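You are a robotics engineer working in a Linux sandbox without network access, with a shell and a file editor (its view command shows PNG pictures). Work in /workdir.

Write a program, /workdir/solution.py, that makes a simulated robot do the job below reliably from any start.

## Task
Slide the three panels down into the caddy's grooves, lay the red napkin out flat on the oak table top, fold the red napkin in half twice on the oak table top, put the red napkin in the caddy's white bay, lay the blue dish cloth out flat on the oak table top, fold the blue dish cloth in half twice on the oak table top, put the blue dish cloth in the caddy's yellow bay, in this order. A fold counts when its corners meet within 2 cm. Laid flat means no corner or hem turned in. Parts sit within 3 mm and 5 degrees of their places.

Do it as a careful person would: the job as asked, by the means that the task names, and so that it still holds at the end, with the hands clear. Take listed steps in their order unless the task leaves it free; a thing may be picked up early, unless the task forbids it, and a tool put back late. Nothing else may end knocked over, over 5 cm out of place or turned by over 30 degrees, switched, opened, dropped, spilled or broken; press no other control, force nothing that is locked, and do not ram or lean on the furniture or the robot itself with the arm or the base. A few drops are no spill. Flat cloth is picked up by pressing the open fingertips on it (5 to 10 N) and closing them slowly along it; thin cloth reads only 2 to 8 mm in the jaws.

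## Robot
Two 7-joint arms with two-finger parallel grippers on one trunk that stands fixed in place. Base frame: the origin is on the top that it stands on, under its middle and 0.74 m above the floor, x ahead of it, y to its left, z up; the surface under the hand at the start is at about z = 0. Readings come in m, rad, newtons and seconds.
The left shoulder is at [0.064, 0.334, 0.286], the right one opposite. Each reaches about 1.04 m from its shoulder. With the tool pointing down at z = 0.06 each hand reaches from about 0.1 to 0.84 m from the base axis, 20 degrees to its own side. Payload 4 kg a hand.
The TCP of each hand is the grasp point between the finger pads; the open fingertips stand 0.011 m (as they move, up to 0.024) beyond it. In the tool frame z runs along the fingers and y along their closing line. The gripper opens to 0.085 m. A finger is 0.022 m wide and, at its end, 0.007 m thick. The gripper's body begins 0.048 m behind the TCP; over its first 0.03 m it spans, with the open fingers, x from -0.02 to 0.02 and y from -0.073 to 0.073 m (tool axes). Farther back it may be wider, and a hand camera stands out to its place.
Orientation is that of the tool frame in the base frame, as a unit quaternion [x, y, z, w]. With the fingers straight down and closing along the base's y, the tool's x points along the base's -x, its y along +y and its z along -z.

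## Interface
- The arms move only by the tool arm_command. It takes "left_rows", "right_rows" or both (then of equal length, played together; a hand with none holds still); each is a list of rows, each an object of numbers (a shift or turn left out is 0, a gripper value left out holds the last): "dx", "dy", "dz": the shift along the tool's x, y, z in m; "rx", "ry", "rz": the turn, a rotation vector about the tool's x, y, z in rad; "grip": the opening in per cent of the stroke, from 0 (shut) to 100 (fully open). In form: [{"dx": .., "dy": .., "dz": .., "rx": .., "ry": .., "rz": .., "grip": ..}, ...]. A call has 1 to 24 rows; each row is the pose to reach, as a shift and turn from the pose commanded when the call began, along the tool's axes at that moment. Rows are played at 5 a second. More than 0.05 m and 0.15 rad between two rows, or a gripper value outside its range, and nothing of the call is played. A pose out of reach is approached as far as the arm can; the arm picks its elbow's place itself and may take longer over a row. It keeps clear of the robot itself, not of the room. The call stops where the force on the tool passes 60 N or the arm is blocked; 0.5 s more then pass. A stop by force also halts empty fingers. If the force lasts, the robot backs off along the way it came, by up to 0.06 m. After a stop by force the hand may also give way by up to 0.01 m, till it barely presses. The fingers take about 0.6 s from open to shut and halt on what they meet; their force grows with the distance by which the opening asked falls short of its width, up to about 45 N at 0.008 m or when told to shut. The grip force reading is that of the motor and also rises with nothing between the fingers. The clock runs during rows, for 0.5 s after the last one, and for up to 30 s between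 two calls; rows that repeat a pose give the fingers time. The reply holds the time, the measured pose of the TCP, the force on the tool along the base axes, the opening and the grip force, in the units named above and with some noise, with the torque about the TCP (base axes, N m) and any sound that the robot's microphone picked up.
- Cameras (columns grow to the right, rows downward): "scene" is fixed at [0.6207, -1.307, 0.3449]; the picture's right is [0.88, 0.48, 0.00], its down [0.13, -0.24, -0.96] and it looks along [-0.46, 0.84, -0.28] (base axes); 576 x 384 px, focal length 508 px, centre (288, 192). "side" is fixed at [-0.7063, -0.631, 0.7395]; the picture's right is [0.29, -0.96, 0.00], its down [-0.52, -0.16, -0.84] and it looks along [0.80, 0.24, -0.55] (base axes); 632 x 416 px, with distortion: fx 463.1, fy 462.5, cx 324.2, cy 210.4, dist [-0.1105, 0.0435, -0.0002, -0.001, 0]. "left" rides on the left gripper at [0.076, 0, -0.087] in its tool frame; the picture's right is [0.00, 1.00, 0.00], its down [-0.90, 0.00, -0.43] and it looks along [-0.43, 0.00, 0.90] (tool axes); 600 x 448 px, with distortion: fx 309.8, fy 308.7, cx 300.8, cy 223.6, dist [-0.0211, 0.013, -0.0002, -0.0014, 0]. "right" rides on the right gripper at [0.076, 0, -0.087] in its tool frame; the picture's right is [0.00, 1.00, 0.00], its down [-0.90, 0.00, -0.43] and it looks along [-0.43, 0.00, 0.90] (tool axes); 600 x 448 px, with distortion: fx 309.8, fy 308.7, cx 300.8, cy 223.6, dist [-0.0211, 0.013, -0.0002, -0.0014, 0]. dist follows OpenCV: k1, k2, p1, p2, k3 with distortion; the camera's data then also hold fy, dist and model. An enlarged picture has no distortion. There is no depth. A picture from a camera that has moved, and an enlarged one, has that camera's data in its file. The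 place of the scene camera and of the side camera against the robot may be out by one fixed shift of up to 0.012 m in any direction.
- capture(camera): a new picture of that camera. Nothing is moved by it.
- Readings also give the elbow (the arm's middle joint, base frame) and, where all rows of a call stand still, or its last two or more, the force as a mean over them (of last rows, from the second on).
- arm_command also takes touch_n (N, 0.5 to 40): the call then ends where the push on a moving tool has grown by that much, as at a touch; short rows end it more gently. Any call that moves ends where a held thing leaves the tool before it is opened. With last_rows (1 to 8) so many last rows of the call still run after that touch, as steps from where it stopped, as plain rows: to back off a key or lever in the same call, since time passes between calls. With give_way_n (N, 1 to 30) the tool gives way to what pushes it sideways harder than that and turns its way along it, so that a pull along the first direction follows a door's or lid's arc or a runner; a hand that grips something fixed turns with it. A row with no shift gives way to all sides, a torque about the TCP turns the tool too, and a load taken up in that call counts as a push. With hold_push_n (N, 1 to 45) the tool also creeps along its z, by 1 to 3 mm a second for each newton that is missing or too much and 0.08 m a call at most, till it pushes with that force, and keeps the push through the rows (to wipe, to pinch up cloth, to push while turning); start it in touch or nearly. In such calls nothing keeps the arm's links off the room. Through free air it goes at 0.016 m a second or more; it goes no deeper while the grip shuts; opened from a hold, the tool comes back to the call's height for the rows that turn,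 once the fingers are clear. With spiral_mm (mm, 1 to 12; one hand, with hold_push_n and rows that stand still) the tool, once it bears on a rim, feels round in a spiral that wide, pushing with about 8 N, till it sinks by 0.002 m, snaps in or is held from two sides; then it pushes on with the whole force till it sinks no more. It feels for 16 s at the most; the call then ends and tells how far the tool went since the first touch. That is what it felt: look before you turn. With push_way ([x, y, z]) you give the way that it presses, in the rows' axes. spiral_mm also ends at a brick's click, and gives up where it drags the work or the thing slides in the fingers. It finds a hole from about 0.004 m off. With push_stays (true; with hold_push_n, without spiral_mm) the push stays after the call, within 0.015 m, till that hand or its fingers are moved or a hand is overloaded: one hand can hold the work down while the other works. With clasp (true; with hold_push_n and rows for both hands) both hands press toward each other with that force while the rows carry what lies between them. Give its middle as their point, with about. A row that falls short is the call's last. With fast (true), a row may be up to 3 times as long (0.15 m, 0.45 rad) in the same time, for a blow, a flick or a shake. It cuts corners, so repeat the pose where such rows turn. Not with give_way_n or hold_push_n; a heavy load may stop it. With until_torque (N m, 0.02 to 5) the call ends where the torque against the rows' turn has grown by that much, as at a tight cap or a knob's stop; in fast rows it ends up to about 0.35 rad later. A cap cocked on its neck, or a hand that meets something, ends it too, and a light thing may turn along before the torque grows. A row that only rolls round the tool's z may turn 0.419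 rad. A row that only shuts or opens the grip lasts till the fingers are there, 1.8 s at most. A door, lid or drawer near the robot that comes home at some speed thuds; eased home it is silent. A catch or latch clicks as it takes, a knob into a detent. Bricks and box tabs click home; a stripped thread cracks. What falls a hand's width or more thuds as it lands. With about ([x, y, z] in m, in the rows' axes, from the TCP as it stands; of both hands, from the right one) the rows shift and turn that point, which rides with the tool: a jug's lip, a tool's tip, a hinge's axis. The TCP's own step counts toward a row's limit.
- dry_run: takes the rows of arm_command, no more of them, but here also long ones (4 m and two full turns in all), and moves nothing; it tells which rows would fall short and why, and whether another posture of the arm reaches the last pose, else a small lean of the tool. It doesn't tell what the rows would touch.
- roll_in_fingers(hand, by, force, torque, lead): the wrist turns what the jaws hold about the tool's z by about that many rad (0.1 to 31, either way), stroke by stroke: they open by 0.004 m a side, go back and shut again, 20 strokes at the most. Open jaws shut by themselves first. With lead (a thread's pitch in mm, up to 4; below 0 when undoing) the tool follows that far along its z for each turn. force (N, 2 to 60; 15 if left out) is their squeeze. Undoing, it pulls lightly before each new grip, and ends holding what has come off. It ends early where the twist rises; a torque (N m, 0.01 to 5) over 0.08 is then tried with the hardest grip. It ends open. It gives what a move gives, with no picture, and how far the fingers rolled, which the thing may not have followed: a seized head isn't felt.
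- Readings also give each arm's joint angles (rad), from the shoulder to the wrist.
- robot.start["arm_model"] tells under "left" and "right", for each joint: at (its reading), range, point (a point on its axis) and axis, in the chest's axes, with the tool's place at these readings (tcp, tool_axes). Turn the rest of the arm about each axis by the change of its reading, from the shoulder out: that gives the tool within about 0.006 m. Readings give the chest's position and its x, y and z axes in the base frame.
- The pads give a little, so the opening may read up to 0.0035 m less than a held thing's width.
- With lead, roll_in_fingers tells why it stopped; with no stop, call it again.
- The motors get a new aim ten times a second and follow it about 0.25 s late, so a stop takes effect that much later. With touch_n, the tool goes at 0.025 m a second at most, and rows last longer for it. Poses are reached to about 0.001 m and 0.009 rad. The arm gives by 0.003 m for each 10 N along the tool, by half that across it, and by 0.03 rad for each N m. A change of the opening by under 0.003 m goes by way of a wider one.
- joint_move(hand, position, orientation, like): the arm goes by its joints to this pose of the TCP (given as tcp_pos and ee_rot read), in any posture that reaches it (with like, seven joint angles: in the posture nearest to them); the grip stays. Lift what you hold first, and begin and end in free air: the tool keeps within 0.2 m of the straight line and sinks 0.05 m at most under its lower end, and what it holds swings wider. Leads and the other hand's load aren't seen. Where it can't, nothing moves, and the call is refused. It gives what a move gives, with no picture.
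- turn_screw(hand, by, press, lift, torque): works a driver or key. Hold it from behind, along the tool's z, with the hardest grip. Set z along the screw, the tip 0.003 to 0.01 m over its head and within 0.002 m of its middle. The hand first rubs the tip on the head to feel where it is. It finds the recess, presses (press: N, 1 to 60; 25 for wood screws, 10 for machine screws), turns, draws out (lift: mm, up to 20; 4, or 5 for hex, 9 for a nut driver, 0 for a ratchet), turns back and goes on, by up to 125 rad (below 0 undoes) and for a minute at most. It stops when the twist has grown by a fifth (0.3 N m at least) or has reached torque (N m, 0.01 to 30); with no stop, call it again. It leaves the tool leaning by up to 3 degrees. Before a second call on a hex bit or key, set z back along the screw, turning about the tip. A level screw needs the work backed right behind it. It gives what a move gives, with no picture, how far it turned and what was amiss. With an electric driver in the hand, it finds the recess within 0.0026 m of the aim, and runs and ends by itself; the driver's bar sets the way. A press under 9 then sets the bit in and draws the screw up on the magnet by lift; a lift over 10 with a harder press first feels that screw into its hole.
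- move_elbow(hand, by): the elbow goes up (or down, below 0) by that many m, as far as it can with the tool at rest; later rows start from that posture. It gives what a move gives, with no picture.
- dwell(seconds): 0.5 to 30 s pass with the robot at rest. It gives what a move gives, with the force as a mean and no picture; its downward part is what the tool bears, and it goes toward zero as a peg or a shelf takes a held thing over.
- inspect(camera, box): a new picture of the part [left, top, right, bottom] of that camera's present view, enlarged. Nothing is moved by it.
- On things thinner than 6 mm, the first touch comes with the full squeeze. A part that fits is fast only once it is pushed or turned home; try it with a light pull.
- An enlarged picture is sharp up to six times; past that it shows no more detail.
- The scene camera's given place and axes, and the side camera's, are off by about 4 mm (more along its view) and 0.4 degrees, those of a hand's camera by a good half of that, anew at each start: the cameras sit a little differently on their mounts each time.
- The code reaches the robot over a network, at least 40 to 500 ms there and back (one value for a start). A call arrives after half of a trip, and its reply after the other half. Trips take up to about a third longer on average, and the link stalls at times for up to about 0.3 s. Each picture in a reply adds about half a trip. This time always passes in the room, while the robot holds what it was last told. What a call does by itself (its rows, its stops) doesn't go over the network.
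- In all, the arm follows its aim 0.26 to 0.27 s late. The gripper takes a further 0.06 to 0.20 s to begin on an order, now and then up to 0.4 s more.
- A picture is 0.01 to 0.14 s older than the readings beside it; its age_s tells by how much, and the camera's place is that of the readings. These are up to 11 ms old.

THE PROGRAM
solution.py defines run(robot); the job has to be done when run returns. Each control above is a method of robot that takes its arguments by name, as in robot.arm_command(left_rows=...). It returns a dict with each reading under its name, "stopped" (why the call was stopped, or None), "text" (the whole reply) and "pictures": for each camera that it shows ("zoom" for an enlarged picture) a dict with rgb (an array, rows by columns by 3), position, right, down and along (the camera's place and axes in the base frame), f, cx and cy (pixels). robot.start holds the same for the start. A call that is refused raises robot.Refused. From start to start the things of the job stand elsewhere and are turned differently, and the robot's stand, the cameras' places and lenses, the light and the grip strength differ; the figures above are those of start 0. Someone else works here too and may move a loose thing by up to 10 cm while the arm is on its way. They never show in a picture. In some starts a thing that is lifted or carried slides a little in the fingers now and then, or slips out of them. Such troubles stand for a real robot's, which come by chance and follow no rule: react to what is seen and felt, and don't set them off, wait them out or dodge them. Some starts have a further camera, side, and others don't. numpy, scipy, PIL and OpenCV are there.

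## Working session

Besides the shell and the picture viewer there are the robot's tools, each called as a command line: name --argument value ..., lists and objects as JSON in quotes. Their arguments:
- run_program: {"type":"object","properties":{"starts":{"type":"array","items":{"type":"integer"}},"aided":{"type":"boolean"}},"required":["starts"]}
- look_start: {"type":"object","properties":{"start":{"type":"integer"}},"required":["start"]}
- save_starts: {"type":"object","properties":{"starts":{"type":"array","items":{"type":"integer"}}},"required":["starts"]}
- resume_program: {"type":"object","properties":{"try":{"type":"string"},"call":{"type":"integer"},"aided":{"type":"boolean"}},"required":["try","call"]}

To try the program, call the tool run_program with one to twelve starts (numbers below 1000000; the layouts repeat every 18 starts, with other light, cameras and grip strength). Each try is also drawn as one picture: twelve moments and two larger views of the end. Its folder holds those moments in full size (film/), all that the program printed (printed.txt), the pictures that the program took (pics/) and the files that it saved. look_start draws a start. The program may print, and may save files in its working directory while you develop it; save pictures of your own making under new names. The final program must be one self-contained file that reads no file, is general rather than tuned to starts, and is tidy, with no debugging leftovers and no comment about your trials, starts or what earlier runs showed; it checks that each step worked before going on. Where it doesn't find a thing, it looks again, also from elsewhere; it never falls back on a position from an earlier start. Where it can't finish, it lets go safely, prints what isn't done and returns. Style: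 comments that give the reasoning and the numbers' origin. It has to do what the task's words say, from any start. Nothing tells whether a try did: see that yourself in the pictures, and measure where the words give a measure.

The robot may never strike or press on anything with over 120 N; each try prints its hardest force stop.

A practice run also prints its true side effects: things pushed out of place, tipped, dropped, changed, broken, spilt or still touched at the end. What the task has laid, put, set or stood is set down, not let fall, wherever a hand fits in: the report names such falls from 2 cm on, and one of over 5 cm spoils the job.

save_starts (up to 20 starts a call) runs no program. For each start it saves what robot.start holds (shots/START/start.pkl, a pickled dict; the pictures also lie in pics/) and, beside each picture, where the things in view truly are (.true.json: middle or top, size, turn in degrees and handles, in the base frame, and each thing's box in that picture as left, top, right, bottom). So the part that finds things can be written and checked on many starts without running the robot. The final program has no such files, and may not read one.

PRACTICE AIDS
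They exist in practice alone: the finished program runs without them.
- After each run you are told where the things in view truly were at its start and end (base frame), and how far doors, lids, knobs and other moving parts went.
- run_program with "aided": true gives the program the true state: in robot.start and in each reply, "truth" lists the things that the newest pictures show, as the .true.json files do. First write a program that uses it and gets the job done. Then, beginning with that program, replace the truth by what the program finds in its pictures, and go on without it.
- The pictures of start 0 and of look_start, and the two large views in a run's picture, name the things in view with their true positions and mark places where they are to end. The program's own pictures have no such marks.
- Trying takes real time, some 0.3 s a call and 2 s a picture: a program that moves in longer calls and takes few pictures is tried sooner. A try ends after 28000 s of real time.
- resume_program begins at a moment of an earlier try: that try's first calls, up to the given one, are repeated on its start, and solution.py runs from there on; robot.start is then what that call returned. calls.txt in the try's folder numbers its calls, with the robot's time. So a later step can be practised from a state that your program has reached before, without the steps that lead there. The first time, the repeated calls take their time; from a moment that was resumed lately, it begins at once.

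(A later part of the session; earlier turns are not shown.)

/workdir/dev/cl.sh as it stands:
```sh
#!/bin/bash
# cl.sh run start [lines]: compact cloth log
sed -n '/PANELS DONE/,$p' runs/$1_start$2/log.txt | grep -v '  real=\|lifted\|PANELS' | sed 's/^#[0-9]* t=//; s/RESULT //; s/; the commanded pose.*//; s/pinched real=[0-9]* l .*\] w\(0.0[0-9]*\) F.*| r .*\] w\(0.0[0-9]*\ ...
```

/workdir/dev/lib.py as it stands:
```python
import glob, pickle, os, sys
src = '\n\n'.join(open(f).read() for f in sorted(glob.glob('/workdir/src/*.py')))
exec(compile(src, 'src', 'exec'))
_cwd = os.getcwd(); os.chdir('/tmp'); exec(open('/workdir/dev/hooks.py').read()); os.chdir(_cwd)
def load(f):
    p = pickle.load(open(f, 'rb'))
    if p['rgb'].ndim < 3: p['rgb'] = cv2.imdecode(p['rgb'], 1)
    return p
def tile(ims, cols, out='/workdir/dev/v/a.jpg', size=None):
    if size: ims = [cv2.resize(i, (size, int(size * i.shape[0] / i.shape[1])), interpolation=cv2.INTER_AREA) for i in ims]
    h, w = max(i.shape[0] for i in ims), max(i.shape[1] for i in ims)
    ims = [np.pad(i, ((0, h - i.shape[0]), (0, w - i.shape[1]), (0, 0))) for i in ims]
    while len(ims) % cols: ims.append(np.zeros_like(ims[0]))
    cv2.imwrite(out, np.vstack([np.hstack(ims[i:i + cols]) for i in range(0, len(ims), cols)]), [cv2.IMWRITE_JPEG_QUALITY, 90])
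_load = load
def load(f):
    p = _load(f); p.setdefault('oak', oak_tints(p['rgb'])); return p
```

```bash
cd /workdir; python3 dev/t40.py 023 026 027 2>&1 | cut -c1-170
```

```text
023   73:022 red  n1 L2.6 R3.9->3.8 T 2.2 | OK  sh 11 max138 m7 | before 276 136 279 138 / 4 4 2 1
023   73:040 blue n1 L3.1 R3.3->3.3 T 8.0 | OK  sh 14 max147 m8 | before 283 141 280 142 / 5 11 1 1
023   73:057 blue n2 L2.0 R3.3->3.3 T 4.7 | bad sh 21 max162 m13 | before 284 139 281 136 / 4 9 0 0
023   73:073 blue n3 L3.3 R6.2->4.0 T 4.7 | OK  sh 11 max143 m5 | before 278 141 280 143 / 5 4 1 1
023   74:021 red  n1 L4.0 R2.6->2.6 T 2.7 | OK  sh 23 max140 m7 | before 275 138 279 137 / 6 3 2 1
023   74:042 blue n1 L3.3 R6.7->6.7 T 3.0 | OK  sh  8 max145 m7 | before 277 141 284 142 / 4 4 2 2
023   76:021 red  n1 L4.5 R3.2->3.2 T 1.6 | OK  sh 34 max140 m3 | before 274 137 278 140 / 6 6 -1 0
023   76:046 blue n1 L3.4 R5.4->3.6 T 6.0 | OK  sh  9 max147 m9 | before 280 139 281 144 / 9 4 1 1
023   77:020 red  n1 L5.1 R3.4->3.4 T-0.1 | bad sh148 max140 m3 | before 279 138 276 139 / 5 2 1 1
023   77:039 blue n1 L4.9 R4.7->4.7 T 4.5 | OK  sh 20 max144 m5 | before 275 141 282 142 / 6 1 2 1
023   77:059 red  n2 L2.8 R3.5->3.5 T 2.5 | OK  sh 11 max140 m4 | before 281 137 276 135 / 6 9 -1 1
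023   78:020 red  n1 L4.3 R2.7->2.7 T 2.6 | OK  sh  8 max139 m3 | before 274 137 277 139 / 5 2 1 2
023   78:051 blue n1 L4.4 R3.4->3.4 T 2.8 | OK  sh 15 max143 m6 | before 274 141 280 142 / 5 6 1 1
023   79:022 red  n1 L3.7 R3.0->3.0 T 2.2 | OK  sh 10 max140 m6 | before 273 138 281 138 / 4 1 1 3
023   79:049 blue n1 L6.6 R3.6->3.8 T 2.7 | OK  sh 13 max141 m5 | before 276 140 282 141 / 1 5 -0 3
023   79:076 blue n2 L4.1 R4.1->4.1 T 2.7 | OK  sh 14 max145 m13 | before 277 137 280 137 / 5 5 3 -1
023   80:025 red  n1 L3.8 R3.0->3.0 T 2.2 | OK  sh 25 max137 m3 | before 277 140 270 128 / 6 8 0 -5
023   80:045 blue n1 L3.9 R3.5->3.5 T 3.3 | OK  sh 11 max144 m9 | before 278 139 283 139 / 6 4 1 -1
023   80:071 blue n2 L3.4 R3.6->3.6 T 4.6 | bad sh 50 max156 m11 | before 278 140 282 142 / 7 5 -1 1
023   80:083 blue n3 L3.4 R3.1->3.1 T 4.0 | bad sh 43 max141 m5 | before 278 142 281 142 / 5 3 2 1
023   81:043 red  n1 L5.8 R4.0->3.5 T 5.4 | OK  sh 12 max140 m3 | before 277 138 277 137 / 6 5 0 2
023   81:065 blue n1 L6.8 R4.8->4.8 T 6.3 | OK  sh 10 max144 m6 | before 278 140 279 144 / 5 5 -0 0
023   82:024 red  n1 L5.8 R3.3->3.3 T 1.1 | OK  sh 19 max143 m5 | before 273 138 280 138 / 2 7 2 2
023   82:046 blue n1 L5.8 R4.2->4.2 T 5.6 | OK  sh 16 max141 m5 | before 277 141 277 141 / 7 5 1 -1
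023   82:066 red  n2 L2.4 R2.9->2.9 T 4.6 | OK  sh 30 max142 m7 | before 273 139 278 137 / 6 6 2 2
023   83:031 red  n1 L4.0 R4.9->2.7 T 2.3 | bad sh 25 max155 m19 | before 280 138 276 138 / 7 2 1 1
023   83:052 red  n2 L4.5 R5.5->3.1 T 2.0 | bad sh  9 max162 m20 | before 278 137 275 139 / 7 8 1 -1
023   83:070 red  n3 L5.4 R5.3->2.7 T 0.1 | bad sh 14 max186 m28 | before 268 133 273 140 / 8 8 -2 0
026  100:037 red  n1 L1.5 R2.3->2.3 T 2.3 | bad sh 21 max158 m12 | before 273 138 278 139 / 6 5 -1 0
026  100:060 red  n2 L2.4 R2.2->2.2 T 5.9 | OK  sh 13 max148 m8 | before 279 135 275 137 / 4 8 -1 1
026  102:031 red  n1 L4.4 R3.0->3.0 T 2.6 | OK  sh  9 max139 m4 | before 279 138 274 140 / 5 9 -2 1
026  102:053 blue n1 L5.0 R5.2->5.2 T 0.7 | OK  sh 10 max142 m5 | before 280 138 283 139 / 6 6 2 2
026  103:031 red  n1 L2.2 R2.7->2.7 T 3.5 | bad sh 24 max166 m38 | before 276 138 276 138 / -1 5 1 0
026  103:069 red  n2 L6.1 R4.4->2.6 T 5.1 | OK  sh 23 max143 m6 | before 283 138 275 136 / 4 5 -0 -1
026  104:023 red  n1 L2.6 R2.9->2.9 T 1.4 | OK  sh 17 max140 m5 | before 273 139 276 136 / 0 8 1 2
026  104:073 red  n3 L2.3 R2.9->2.5 T 3.4 | OK  sh 50 max146 m9 | before 276 137 272 139 / 8 9 -2 -2
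026  105:032 red  n1 L3.5 R2.6->2.6 T 0.5 | bad sh 28 max157 m10 | before 279 137 274 139 / 5 5 -2 1
026  105:055 red  n2 L3.3 R2.8->2.8 T 3.3 | OK  sh 11 max138 m4 | before 282 139 276 138 / 5 6 0 2
026  106:034 red  n1 L3.8 R2.4->2.4 T 2.6 | OK  sh 80 max138 m3 | before 277 139 280 137 / 7 3 4 1
026  106:063 red  n2 L4.2 R2.2->2.2 T 2.6 | bad sh 57 max146 m8 | before 279 138 274 139 / 5 7 1 -0
026  107:040 red  n1 L5.8 R2.8->2.8 T 5.7 | bad sh 56 max141 m5 | before 274 139 281 137 / 4 8 -1 2
026  107:075 red  n2 L4.9 R2.5->2.5 T 4.0 | bad sh 61 max139 m6 | before 277 138 280 139 / 6 3 1 2
026   96:021 red  n1 L3.3 R2.9->2.9 T 4.1 | OK  sh 38 max139 m5 | before 277 134 278 138 / 5 8 2 2
026   96:064 red  n2 L1.5 R2.5->2.5 T-0.4 | bad sh 38 max159 m16 | before 274 136 280 135 / -2 4 2 1
026   97:048 red  n1 L2.3 R2.4->2.4 T-0.1 | bad sh 32 max151 m13 | before 280 139 278 136 / 8 6 2 1
026   97:070 red  n2 L5.0 R5.1->2.8 T 3.5 | bad sh 52 max154 m19 | before 278 138 275 138 / 5 5 -0 1
026   98:038 red  n1 L4.6 R4.4->2.6 T 3.5 | OK  sh 10 max142 m7 | before 280 138 273 139 / 1 4 -2 1
026   98:057 red  n2 L1.8 R2.3->2.3 T 0.2 | bad sh 32 max- m- | before 273 144 278 131 / 4 6 7 -4
026   99:021 red  n1 L2.5 R7.3->2.7 T 0.1 | OK  sh 11 max140 m3 | before 273 138 278 138 / 5 6 0 3
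026   99:042 blue n1 L4.9 R3.5->3.5 T 2.5 | OK  sh 46 max149 m4 | before 280 140 282 142 / 8 5 0 0
026   99:056 blue n2 L3.1 R6.2->6.2 T 0.6 | OK  sh 17 max144 m4 | before 277 143 280 140 / 4 8 0 1
027  108:019 red  n1 L2.0 R2.5->2.5 T 4.3 | OK  sh 10 max139 m11 | before 277 139 280 137 / 5 6 2 2
027  109:036 red  n1 L2.5 R4.2->3.2 T 0.5 | bad sh133 max144 m7 | before 277 139 278 138 / 4 4 3 1
027  110:020 red  n1 L2.5 R2.9->2.9 T 0.3 | OK  sh 12 max141 m7 | before 276 139 277 137 / 4 6 1 1
027  112:021 red  n1 L2.4 R4.2->3.8 T-0.7 | OK  sh 19 max141 m4 | before 274 137 279 138 / 3 7 1 3
027  113:024 red  n1 L3.4 R2.7->2.7 T-0.5 | OK  sh 13 max141 m5 | before 280 136 275 135 / 7 10 0 -2
027  114:022 red  n1 L1.3 R9.7->3.3 T 0.0 | bad sh 40 max152 m16 | before 279 137 277 138 / 4 6 1 2
027  115:022 red  n1 L5.9 R6.2->6.1 T 0.0 | OK  sh 16 max141 m5 | before 274 138 278 139 / 5 4 10 0
027  116:020 red  n1 L2.2 R2.6->2.6 T 1.1 | bad sh  7 max173 m31 | before 279 137 278 137 / 2 5 2 2
027  117:019 red  n1 L4.9 R3.1->2.8 T 0.7 | OK  sh 30 max140 m3 | before 277 138 275 138 / 3 3 1 2
027  119:026 red  n1 L2.3 R2.9->2.9 T 0.2 | OK  sh 36 max144 m5 | before 282 139 273 137 / 8 10 1 1
```

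```bash
cd /workdir; python3 dev/t34.py 027; for s in 109 110 111 117 118; do echo == $s; bash dev/cl.sh 027 $s 70 | grep -v '^[0-9]* taut.*]  *$' | sed 's/taut real=[0-9]* l .*j-*[0-9.]* | r .*j-*[0-9.]*/taut/'; done
```

```text
== 109
47 006_red f-1 A221 
71 007_reddrag f-1 A472  (.020)
97 taut (.017,.019)
112 008_redspread f-1 A623 
139 taut (.022,.017)
151 009_redspread f-1 A733 s 276 272 273 269 m 21 9 17 5 b 17 11 10 9 g3
177 taut (.022,.016)
188 010_redflip f-1 A719 s 264 273 270 276 m 16 16 21 10 b 29 22 23 11 g2
226 011_redplough f-1 A533 
254 taut (.029,.016)
268 012_redspread f-1 A718 s 274 270 263 276 m 9 8 6 26 b 13 21 8 9 g6
292 taut (.040,.017)
310 013_redflip f-1 A733 s 275 275 264 274 m 10 8 22 8 b 9 12 17 13 g5
328 014_redplough f-1 A744 s 275 274 271 275 m 9 7 20 9 b 4 12 55 13 g2
345 015_reddraw f-1 A747 s 277 274 271 275 m 17 7 20 7 b 31 13 53 10 g2
374 016_redplough f-1 A749 s 275 272 273 275 m 7 7 18 8 b 11 13 51 11 g3
391 017_reddraw f-1 A750 s 274 274 273 276 m 7 7 16 8 b 13 11 44 11 g2
419 taut (.021,.034)
432 018_redflip f-1 A735 s 275 272 266 276 m 18 7 11 8 b 33 11 14 11 g12
460 019_redplough f-1 A748 s 277 273 268 276 m 11 8 5 8 b 29 11 11 11 g9
473 020_reddraw f-1 A750 s 278 272 269 277 m 16 7 6 8 b 38 11 12 10 g7
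487 021_redplough f-1 A751 s 278 273 269 277 m 12 8 6 8 b 34 12 16 10 g9
501 022_reddraw f-1 A754 s 278 273 271 277 m 14 8 6 8 b 44 13 11 11 g4
528 taut (.016,.028)
540 023_redflip f-1 A743 s 269 271 277 276 m 15 5 12 9 b 34 10 27 12 g7
568 024_redplough f-1 A741 s 271 276 278 266 m 12 6 13 9 b 31 8 29 12 g12
595 025_reddraw f-1 A748 s 274 273 273 275 m 14 6 11 9 b 33 9 29 10 g6
622 026_redplough f-1 A752 s 273 274 275 275 m 14 6 4 8 b 30 10 13 11 g4
636 027_reddraw f-1 A756 s 274 274 275 276 m 14 6 4 9 b 34 10 13 11 g9
657 taut (.020,.018)
673 028_redflip f-1 A747 s 276 275 272 275 m 14 10 22 4 b 27 13 22 9 g2
702 029_redplough f0 A759 s 280 275 272 274 m 8 10 2 4 b 5 12 8 8 g4
738 031_redfold1 f1 A386 s 277 139 278 138 m 4 4 3 1 b 22 11 8 10 g2 (.017,.019)
778 UNTWIST right [0.258, -0.45, 0.571, 1.84, 0.433, 1.618, -1.264] (.025,.603) (.025,.042)
782 UNTWISTED [-0.883, -0.302, -0.031, 1.822, 0.124, 1.47, -0.717]
789 036_redfold2 f-1 A190 s 140 128 138 144 m 2 2 -2 7 b 13 12 6 9 g1
789 GIVEUP time
792 END real=2084
== 110
46 006_red f-1 A219 
70 007_reddrag f-1 A417  (.022)
101 taut (.060,.039) (.017,.018)
112 008_redspread f-1 A714 s 271 255 269 282 m 19 10 9 7 b 22 18 6 10 g2
130 TROUBLE a pinch missed (.048,.017) (.002,.017)
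148 009_redflip f-1 A709 s 270 261 271 279 m 34 9 8 10 b 9 17 9 13 g2
176 taut (.039,.016)
192 010_redflip f-1 A725 s 273 277 271 269 m 23 10 25 8 b 12 12 9 12 g3
222 011_redplough f-1 A739 s 276 277 271 269 m 9 10 25 7 b 17 10 24 12 g2
249 012_reddraw f-1 A746 s 275 276 275 269 m 4 9 23 6 b 12 11 34 11 g3
266 013_redplough f0 A750 s 276 275 275 269 m 4 9 3 7 b 11 11 8 12 g2
303 015_redfold1 f1 A385 s 276 139 277 137 m 4 6 1 1 b 25 10 7 10 g3 (.020,.020)
352 020_redfold2 f2 A188 s 133 132 141 141 m 5 -0 1 7 b 13 10 8 9 g2 (.025,.598) (.025,.029)
384 taken real=1117 l [0.455, 0.216, 0.167] w0.0248 F[0.2, 0.6, -0.4] j-0.6 | r [0.46, -0.012, 0.22] w0.0030 F[-0.6, -0.5, -0.4] j0.3 (.081,.600) (.031,.043)
390 hover 0.6914893617021277
394 in bay real=1190 l [0.404, 0.24, 0.302] w0.0853 F[-0.3, 0.0, 0.7] j-0.7 | r [0.287, -0.594, 0.044] w0.0030 F[0.3, 0.7, 3.0] j0.7
402 BAY extent 81 sides 133 138 middle [-0.005, -0.005]
404 026_red f-1 A178 s 132 127 136 145 m 5 13 8 7 b 8 23 19 10 g4
440 027_reddrag f-1 A249 s 120 192 171 172 m 21 16 33 5 b 99 25 11 10 g26 (.048)
468 taut (.018,.017)
482 028_redspread f-1 A239 
507 029_reddrag f-1 A284  (.019)
532 taut (.040,.032)
548 030_redspread f-1 A343 
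575 taut (.019,.048) (.019,.022)
587 031_redspread f-1 A722 s 272 267 265 274 m 4 10 11 7 b 8 16 9 11 g5
607 taut (.018,.020)
620 032_redflip f-1 A717 s 275 268 262 275 m 9 24 7 13 b 11 31 13 12 g2
620 GIVEUP time
623 END real=1985
== 111
39 006_red f-1 A241 
66 007_reddrag f-1 A376 s 161 298 146 234 m 24 36 36 23 b 32 77 37 98 g26 (.022)
98 taut (.020,.043) (.020,.021)
113 008_redspread f-1 A602 
131 taut (.018,.021)
145 009_redspread f-1 A720 s 263 274 275 267 m 0 26 1 8 b 9 16 9 13 g2
171 taut (.036,.037)
188 010_redflip f-1 A700 s 258 260 272 272 m 17 -2 19 5 b 30 7 24 12 g2
214 011_redhems f-1 A719 s 265 267 270 272 m 7 3 19 5 b 15 10 25 12 g2
242 012_redplough f-1 A724 s 265 269 271 270 m 7 4 3 4 b 14 8 10 11 g2
273 taut (.045,.022) (.013,.022)
284 013_redflip f-1 A744 s 273 276 273 271 m 17 9 6 3 b 33 11 10 8 g2
298 014_redplough f-1 A748 s 274 276 273 272 m 14 8 6 2 b 33 12 10 9 g2
312 015_reddraw f-1 A753 s 276 274 274 274 m 13 8 6 3 b 35 11 10 8 g1
326 016_redplough f-1 A752 s 275 275 274 274 m 13 9 5 3 b 33 13 9 8 g1
339 017_reddraw f-1 A757 s 276 276 274 275 m 13 8 6 2 b 33 11 8 8 g2
354 TROUBLE a pinch missed (.017,.000)
367 018_redflip f-1 A729 s 278 274 269 264 m 13 10 26 2 b 33 13 53 8 g4
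391 taut (.021,.015)
408 019_redflip f-1 A710 s 270 257 272 278 m 26 9 20 5 b 53 13 20 8 g2
435 020_redhems f-1 A723 s 272 264 271 277 m 25 7 21 3 b 54 12 29 8 g2
465 021_redplough f-1 A736 s 277 261 270 278 m 13 8 3 3 b 17 11 26 7 g2
478 022_reddraw f-1 A743 s 277 263 270 280 m 6 9 4 4 b 11 11 26 8 g2
497 taut (.017,.016)
514 023_redflip f-1 A740 s 276 276 268 269 m 8 1 10 14 b 10 8 15 18 g2
542 024_redplough f-1 A729 s 272 276 262 270 m 6 2 1 18 b 12 10 8 31 g3
556 025_reddraw f-1 A746 s 271 275 271 274 m 4 1 1 20 b 11 8 8 31 g2
572 026_redplough f-1 A751 s 274 274 271 276 m 7 1 1 18 b 10 9 8 28 g2
591 027_reddraw f-1 A752 s 275 275 273 274 m 8 1 2 20 b 12 10 7 37 g2
610 taut (.017,.015)
625 028_redflip f-1 A741 s 273 274 272 273 m 13 7 21 4 b 30 11 51 10 g2
653 029_redplough f-1 A746 s 274 273 272 274 m 6 7 14 3 b 11 11 36 9 g1
670 030_reddraw f-1 A752 s 272 275 275 273 m 5 7 12 2 b 10 10 15 9 g1
687 031_redplough f-1 A748 s 273 275 273 273 m 4 7 11 2 b 8 9 26 8 g2
704 032_reddraw f-1 A747 s 273 273 273 274 m 5 8 12 2 b 10 12 32 8 g2
729 taut (.023,.017)
747 033_redflip f-1 A733 s 265 274 273 277 m 13 16 11 4 b 13 20 13 10 g3
785 034_redplough f-1 A745 s 269 278 279 268 m 11 9 9 5 b 32 11 14 9 g2
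785 GIVEUP time
789 END real=1930
== 117
47 006_red f-1 A213 
73 007_reddrag f-1 A548  (.018)
103 taut (.024,.050) (.024,.020)
123 008_redspread f-1 A583 
145 taut (.027,.020)
158 009_redspread f-1 A728 s 271 274 270 268 m 1 20 10 8 b 6 14 17 11 g2
182 taut (.024,.021)
193 010_redflip f-1 A726 s 274 267 266 277 m 16 9 17 9 b 8 16 11 14 g2
235 011_redplough f-1 A752 s 276 272 272 275 m 6 3 1 8 b 10 10 9 15 g2
251 012_reddraw f0 A753 s 275 272 272 276 m 6 2 1 2 b 10 10 10 9 g2
292 014_redfold1 f1 A383 s 277 138 275 138 m 3 3 1 2 b 8 10 8 10 g2 (.019,.020)
344 UNTWIST right [0.119, -0.438, 0.572, 1.838, 0.419, 1.585, -1.126] (.049,.600) (.040,.031)
348 UNTWISTED [-0.906, -0.297, 0.019, 1.822, 0.127, 1.454, -0.653]
357 019_redfold2 f2 A195 s 139 136 140 139 m 2 2 3 2 b 8 12 10 8 g1
403 taken real=1249 l [0.451, 0.218, 0.169] w0.0254 F[0.4, -0.5, -0.5] j-0.5 | r [0.467, -0.01, 0.22] w0.0025 F[0.3, -0.3, 0.0] j-0.3 (.025,.602) (.025,.120) (.025,.062)
409 hover 0.7849462365591398
414 in bay real=1327 l [0.4, 0.239, 0.301] w0.0852 F[-0.3, 0.2, 0.5] j-0.6 | r [0.256, -0.608, 0.045] w0.0028 F[-0.2, 0.2, 3.7] j0.2
422 BAY extent 85 sides 143 142 middle [-0.001, -0.013]
425 025_red f-1 A186 s 130 142 146 137 m -6 8 19 8 b 12 13 9 26 g3
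461 026_reddrag f-1 A271  (.035)
490 taut (.089,.022) (.023,.022)
503 027_redspread f-1 A369 s 134 273 135 281 m 8 7 4 9 b 9 16 7 10 g3
536 028_reddrag f-1 A370 s 134 284 141 269 m 3 16 0 25 b 10 16 8 42 g5 (.041)
560 taut (.031,.032)
572 029_redspread f-1 A361 s 135 269 134 296 m 14 17 11 16 b 11 14 11 10 g5
572 GIVEUP time
576 END real=1962
== 118
42 UNTWIST left [1.609, -0.358, 0.562, 1.475, 0.38, 1.852, -0.937]
46 UNTWISTED [0.529, -0.246, -0.019, 1.461, 0.103, 1.752, -0.522]
46 006_red f-1 A249 
70 007_reddrag f-1 A570  (.019)
85 ['stopped in row 3 (right hand): the held thing left the tool (.020,.022)
93 TROUBLE a corner has slipped
113 008_redspread f-1 A384 
139 taut (.046,.026) (.021,.014)
153 009_redspread f-1 A561 
184 010_reddrag f-1 A293  (.044)
209 taut (.025,.028)
224 011_redspread f-1 A391 
242 taut (.017,.020)
253 012_redspread f-1 A727 s 273 271 270 268 m 12 15 7 -1 b 23 15 11 9 g3
273 TROUBLE a pinch missed (.032,.000)
284 013_redflip f-1 A719 s 270 276 272 262 m 9 14 19 9 b 24 14 23 10 g3
312 taut (.039,.033)
325 014_redflip f-1 A666 
351 taut (.026,.099) (.018,.025)
365 015_redspread f-1 A727 s 272 269 272 279 m 30 4 19 11 b 15 11 19 13 g2
388 taut (.031,.020)
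401 016_redflip f-1 A717 s 274 280 266 268 m -0 28 9 26 b 8 8 10 34 g2
427 017_redplough f-1 A743 s 274 279 269 268 m -1 11 8 7 b 7 33 8 14 g2
440 018_reddraw f-1 A744 s 273 279 270 269 m -1 10 8 7 b 7 32 10 12 g2
454 019_redplough f-1 A735 s 270 271 274 269 m 1 8 9 7 b 7 30 9 14 g2
467 020_reddraw f-1 A741 s 272 276 273 268 m -1 8 9 7 b 7 31 8 14 g2
487 ['stopped in row 15 (left hand): the held thing left the tool (.016,.018)
487 TROUBLE stopped in row 15 (left hand): the held thing left the tool
506 021_redflip f-1 A339 
528 taut (.038,.030)
541 022_redspread f-1 A490 
572 023_reddrag f-1 A396  (.022)
593 taut (.021,.027)
605 024_redspread f-1 A636 
628 taut (.022,.034)
641 025_redspread f-1 A712 s 264 272 273 272 m 11 12 6 31 b 9 31 11 31 g2
641 GIVEUP time
644 END real=1928
```

View /workdir/dev/v/a.jpg

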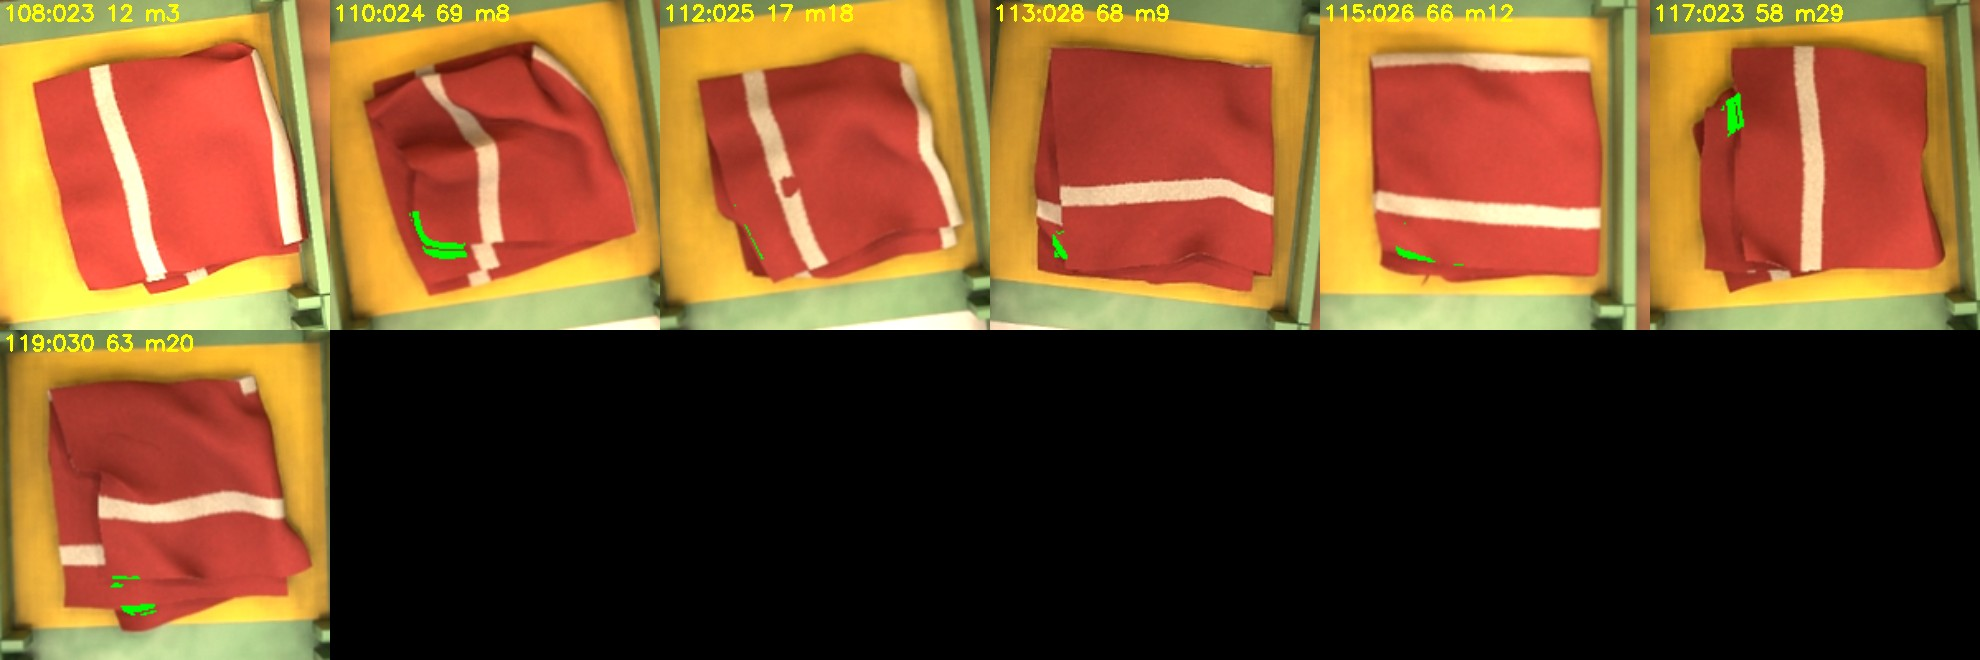

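```bash
cd /workdir; for s in 108 110 112 113 115 117 119; do ls runs/027_start$s | grep -i 'fold2\|zcarry\|zhover\|zbay\|redbay\|zlow' | tr '\n' ' '; echo; done; cat dev/sheet.py; cat dev/hooks.py
```

```text
p019_redfold2.pkl p022_zhover.pkl p023_redbay.pkl x015_zlow.jpg x019_redfold2.jpg x020_zlow.jpg x021_zcarry.jpg x022_zhover.jpg x023_redbay.jpg x024_zbay.jpg 
p020_redfold2.pkl p023_zhover.pkl p024_redbay.pkl x016_zlow.jpg x020_redfold2.jpg x021_zlow.jpg x022_zcarry.jpg x023_zhover.jpg x024_redbay.jpg x025_zbay.jpg 
p021_redfold2.pkl p024_zhover.pkl p025_redbay.pkl x017_zlow.jpg x021_redfold2.jpg x022_zlow.jpg x023_zcarry.jpg x024_zhover.jpg x025_redbay.jpg x026_zbay.jpg 
p024_redfold2.pkl p027_zhover.pkl p028_redbay.pkl x020_zlow.jpg x024_redfold2.jpg x025_zlow.jpg x026_zcarry.jpg x027_zhover.jpg x028_redbay.jpg x029_zbay.jpg 
p022_redfold2.pkl p025_zhover.pkl p026_redbay.pkl x018_zlow.jpg x022_redfold2.jpg x023_zlow.jpg x024_zcarry.jpg x025_zhover.jpg x026_redbay.jpg x027_zbay.jpg 
p019_redfold2.pkl p022_zhover.pkl p023_redbay.pkl x015_zlow.jpg x019_redfold2.jpg x020_zlow.jpg x021_zcarry.jpg x022_zhover.jpg x023_redbay.jpg x024_zbay.jpg 
p026_redfold2.pkl p029_zhover.pkl p030_redbay.pkl x022_zlow.jpg x026_redfold2.jpg x027_zlow.jpg x028_zcarry.jpg x029_zhover.jpg x030_redbay.jpg x031_zbay.jpg 
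#!/usr/bin/env python3
"""sheet.py out cols width files... : contact sheet"""
import sys, cv2, numpy as np, os
def sheet(out, cols, w, files):
    ims=[]
    for f in files:
        im=cv2.imread(f) if isinstance(f,str) else f
        h=int(w*0.75)
        s=min(w/im.shape[1],h/im.shape[0])
        im=cv2.resize(im,None,fx=s,fy=s,interpolation=cv2.INTER_AREA if s<1 else cv2.INTER_CUBIC)
        c=np.zeros((h,w,3),np.uint8); c[:min(h,im.shape[0]),:min(w,im.shape[1])]=im[:h,:w]
        if isinstance(f,str): cv2.putText(c,os.path.basename(f)[:-4],(3,14),0,0.45,(0,255,255),1)
        ims.append(c)
    while len(ims)%cols: ims.append(np.zeros_like(ims[0]))
    cv2.imwrite(out,np.vstack([np.hstack(ims[i:i+cols]) for i in range(0,len(ims),cols)]),[cv2.IMWRITE_JPEG_QUALITY,90])
if __name__=='__main__':
    sheet(sys.argv[1],int(sys.argv[2]),int(sys.argv[3]),sys.argv[4:])

import time, pickle, traceback
LOG = open('log.txt', 'w'); DEV = dict(rng=np.random.default_rng(), n=0, k=0, t0=time.time(), truth=None, clock=0)
def f3(v): return np.round(np.asarray(v, float), 3).tolist()
def say(*a): print('#%d t=%.0f' % (DEV['n'], DEV['clock']), *a, file=LOG, flush=True)
def dev_call(arms, control, r):
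    DEV['n'] += 1; DEV['clock'] = arms.reading['clock']
    if r.get('truth'): DEV['truth'] = r['truth']
    extra = [l for l in r['text'].splitlines() if not l.startswith(('clock', 'left_', 'right_', 'chest', 'left joints', 'right joints', 'taken', 'truth')) and 'as much as was asked' not in l and 'of its own' not in l and 'stops so far' not in l]
    if extra: say([e[:200] for e in extra])
def state(arms, txt=''):
    say(txt, 'real=%.0f' % (time.time() - DEV['t0']), ' | '.join('%s %s w%.4f F%s j%.1f' % (h[0], f3(arms.pose(h).p), arms.width(h), np.round(arms.force(h), 1).tolist(), arms.reading[h + '_joint angles'][2]) for h in HANDS))
def keep(pic, name, raw=True):
    DEV['k'] += 1
    if raw:
        q = dict(pic); q['rgb'] = cv2.imencode('.png', pic['rgb'])[1]; q['truth'] = DEV['truth']
        pickle.dump(q, open('p%03d_%s.pkl' % (DEV['k'], name), 'wb'))
    return 'x%03d_%s.jpg' % (DEV['k'], name)
def show(pic, name, raw=False):
    cv2.imwrite(keep(pic, name, raw), pic['rgb'][:, :, ::-1])
def draw(cl, marks=(), txt=''):
    im = cl.view.rgb.copy(); px = lambda p: tuple(np.round(cl.view.pixel(p)).astype(int).tolist())
    if cl.area:
        for t in cl.tips(): cv2.putText(im, '%.1f' % t.quality, px(t.p - 0.012 * t.inward), 0, 0.4, (0, 255, 0), 1)
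        q = cl.quad()
        if q is not None:
            for c, m in zip(q.corners, q.missing):
                cv2.circle(im, px(c), 2, (255, 255, 0), -1); cv2.putText(im, '%.0f' % (1000 * m), px(c + 0.03 * unit(cl.centre - c)), 0, 0.5, (255, 255, 0), 1)
            txt = ' '.join('%.0f' % (1000 * s) for s in q.sides) + ' b%.0f ' % (1000 * q.bulge) + txt
        for p, d, w in marks:
            for sgn in (1, -1):
                f = p + sgn * d * w / 2
                cv2.line(im, px(f - 0.011 * perp(d)), px(f + 0.011 * perp(d)), (0, 255, 255), 2)
    cv2.putText(im, 'A%.0f %s' % (cl.area * 1e4, txt), (5, im.shape[0] - 10), 0, 0.7, (255, 255, 255), 2)
    cv2.imwrite(cl.name, im[:, :, ::-1])
def start_id(robot):
    T = [(0.3864, -0.5839), (0.3881, -0.4924), (0.4156, -0.6272), (0.4261, -0.46), (0.4894, -0.5042), (0.4327, -0.4873), (0.4948, -0.5669), (0.4672, -0.5176), (0.4114, -0.6301), (0.4568, -0.5859), (0.4342, -0.589), (0.4111, -0.4734), (0.4644, -0.5921), (0.4607, -0.6277), (0.4963, -0.5318), (0.4828, -0.577), (0.3738, -0.4907), (0.4478, -0.5532)]
    return int(np.argmin(np.linalg.norm(np.array(T) - robot.start['right_tcp_pos'][:2], axis=1)))
def peek(arms, P3, half, name, cam='scene'):
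    pic = arms.robot.start['pictures'].get(cam)
    if cam in HANDS:
        p, R = arms.frame(cam)
        pic = dict(position=p + R @ CAMERA, right=R @ [0, 1, 0], down=R @ [-0.903, 0, -0.43], along=R @ [-0.43, 0, 0.903], f=309.8, cx=300.8, cy=223.6, rgb=np.zeros((448, 600)))
    u, v = project(pic, P3); r = pic['f'] * half / norm(np.asarray(P3) - pic['position']); H, Wd = pic['rgb'].shape[:2]
    box = [np.clip(u - r, 0, Wd - 20), np.clip(v - 0.75 * r, 0, H - 20), np.clip(u + r, 20, Wd), np.clip(v + 0.75 * r, 20, H)]
    z = arms.picture(cam, box)
    if cam in HANDS: z = dict(rgb=z['rgb'][::-1, ::-1])
    show(z, name)
def true_panel(arms, tag, xy=None):
    arms.call('capture', camera='scene'); p, R = arms.frame('right'); p = p if xy is None else at(xy, 0.04)
    T = [t for t in DEV['truth'] or [] if t['name'] == 'caddy panel']; C = [t for t in DEV['truth'] or [] if t['name'] == 'linen caddy']
    if not T: return say(tag, 'no truth')
    t = min(T, key=lambda t: norm(np.array(t['centre']) - p)); u = direction(arms.pose('right').yaw); d = np.array(t['centre']) - p
    say('TRUE', tag, 'along %.1f across %.1f dz %.1f' % (1e3 * d[:2] @ u, 1e3 * d[:2] @ perp(u), 1e3 * d[2]), t['yaw'], t['tilt'], t['foot_top_z'], C and (C[0]['centre'][:2], C[0]['yaw']))
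def dev_carry(job): pass
def dev_fallen(job, pictures, middle, axes, share, grips):
    ims = []; g = min(grips, key=lambda g: g[0]) if grips else None
    for pic in pictures:
        im = pic['rgb'].copy(); C = project(pic, middle + PANEL_CORNERS @ axes.T)
        cv2.polylines(im, [cv2.convexHull(C.astype(np.int32))], True, (255, 0, 255), 1)
        if g is not None:
            for u in project(pic, g[2].p + gripper_points(g[2].gap)[:40] @ g[2].R.T): cv2.circle(im, tuple(u.astype(int).tolist()), 1, (0, 255, 255), -1)
        ims.append(im)
    show(dict(rgb=np.hstack(ims)), 'fallen')
    T = [t for t in DEV['truth'] or [] if t['name'] == 'caddy panel']; t = min(T, key=lambda t: norm(t['centre'] - middle), default=None)
    say('FALLEN', f3(middle), 'normal', np.round(axes[:, 1], 2), 'up', np.round(axes[:, 2], 2), 'share %.2f' % share, 'cost', g and (round(g[0], 2), round(g[1], 4), g[3], g[4]), 'true', t and (t['centre'], t['tilt']))
def report(cl, job):
    q = cl.quad(); mm = lambda v: ' '.join('%.0f' % (1000 * g) for g in v)
    say('RESULT', cl.name[1:-4], 'folds', job.folds, 'A%.0f' % (cl.area * 1e4), '' if q is None else 's %s m %s b %s g%.0f' % (mm(q.sides), mm(q.missing), mm(q.blunt), 1e3 * q.bulge))

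def dev_guard(trouble=None):
    if trouble is not None:
        DEV.setdefault('troubles', []).append(str(trouble)[:25]); T = DEV['troubles']
        if len(T) >= 4 and len(set(T[-4:])) == 1 and 'missed' not in T[-1] and 'slipped' not in T[-1]: raise GiveUp('same trouble')
    if time.time() - DEV['t0'] > DEV.get('limit', 1e9): raise GiveUp('time')
```

```bash
cd /workdir; F=""; for s in 108 110 117 119 113; do d=runs/027_start$s; F="$F $(ls $d/x*redfold2.jpg|tail -1) $(ls $d/x*zlow.jpg|tail -1) $(ls $d/x*zcarry.jpg|tail -1) $(ls $d/x*zhover.jpg|tail -1) $(ls $d/x*zbay.jpg|tail -1)"; done; python3 dev/sheet.py dev/v/a.jpg 5 400 $F
```

```text
(no output)
```

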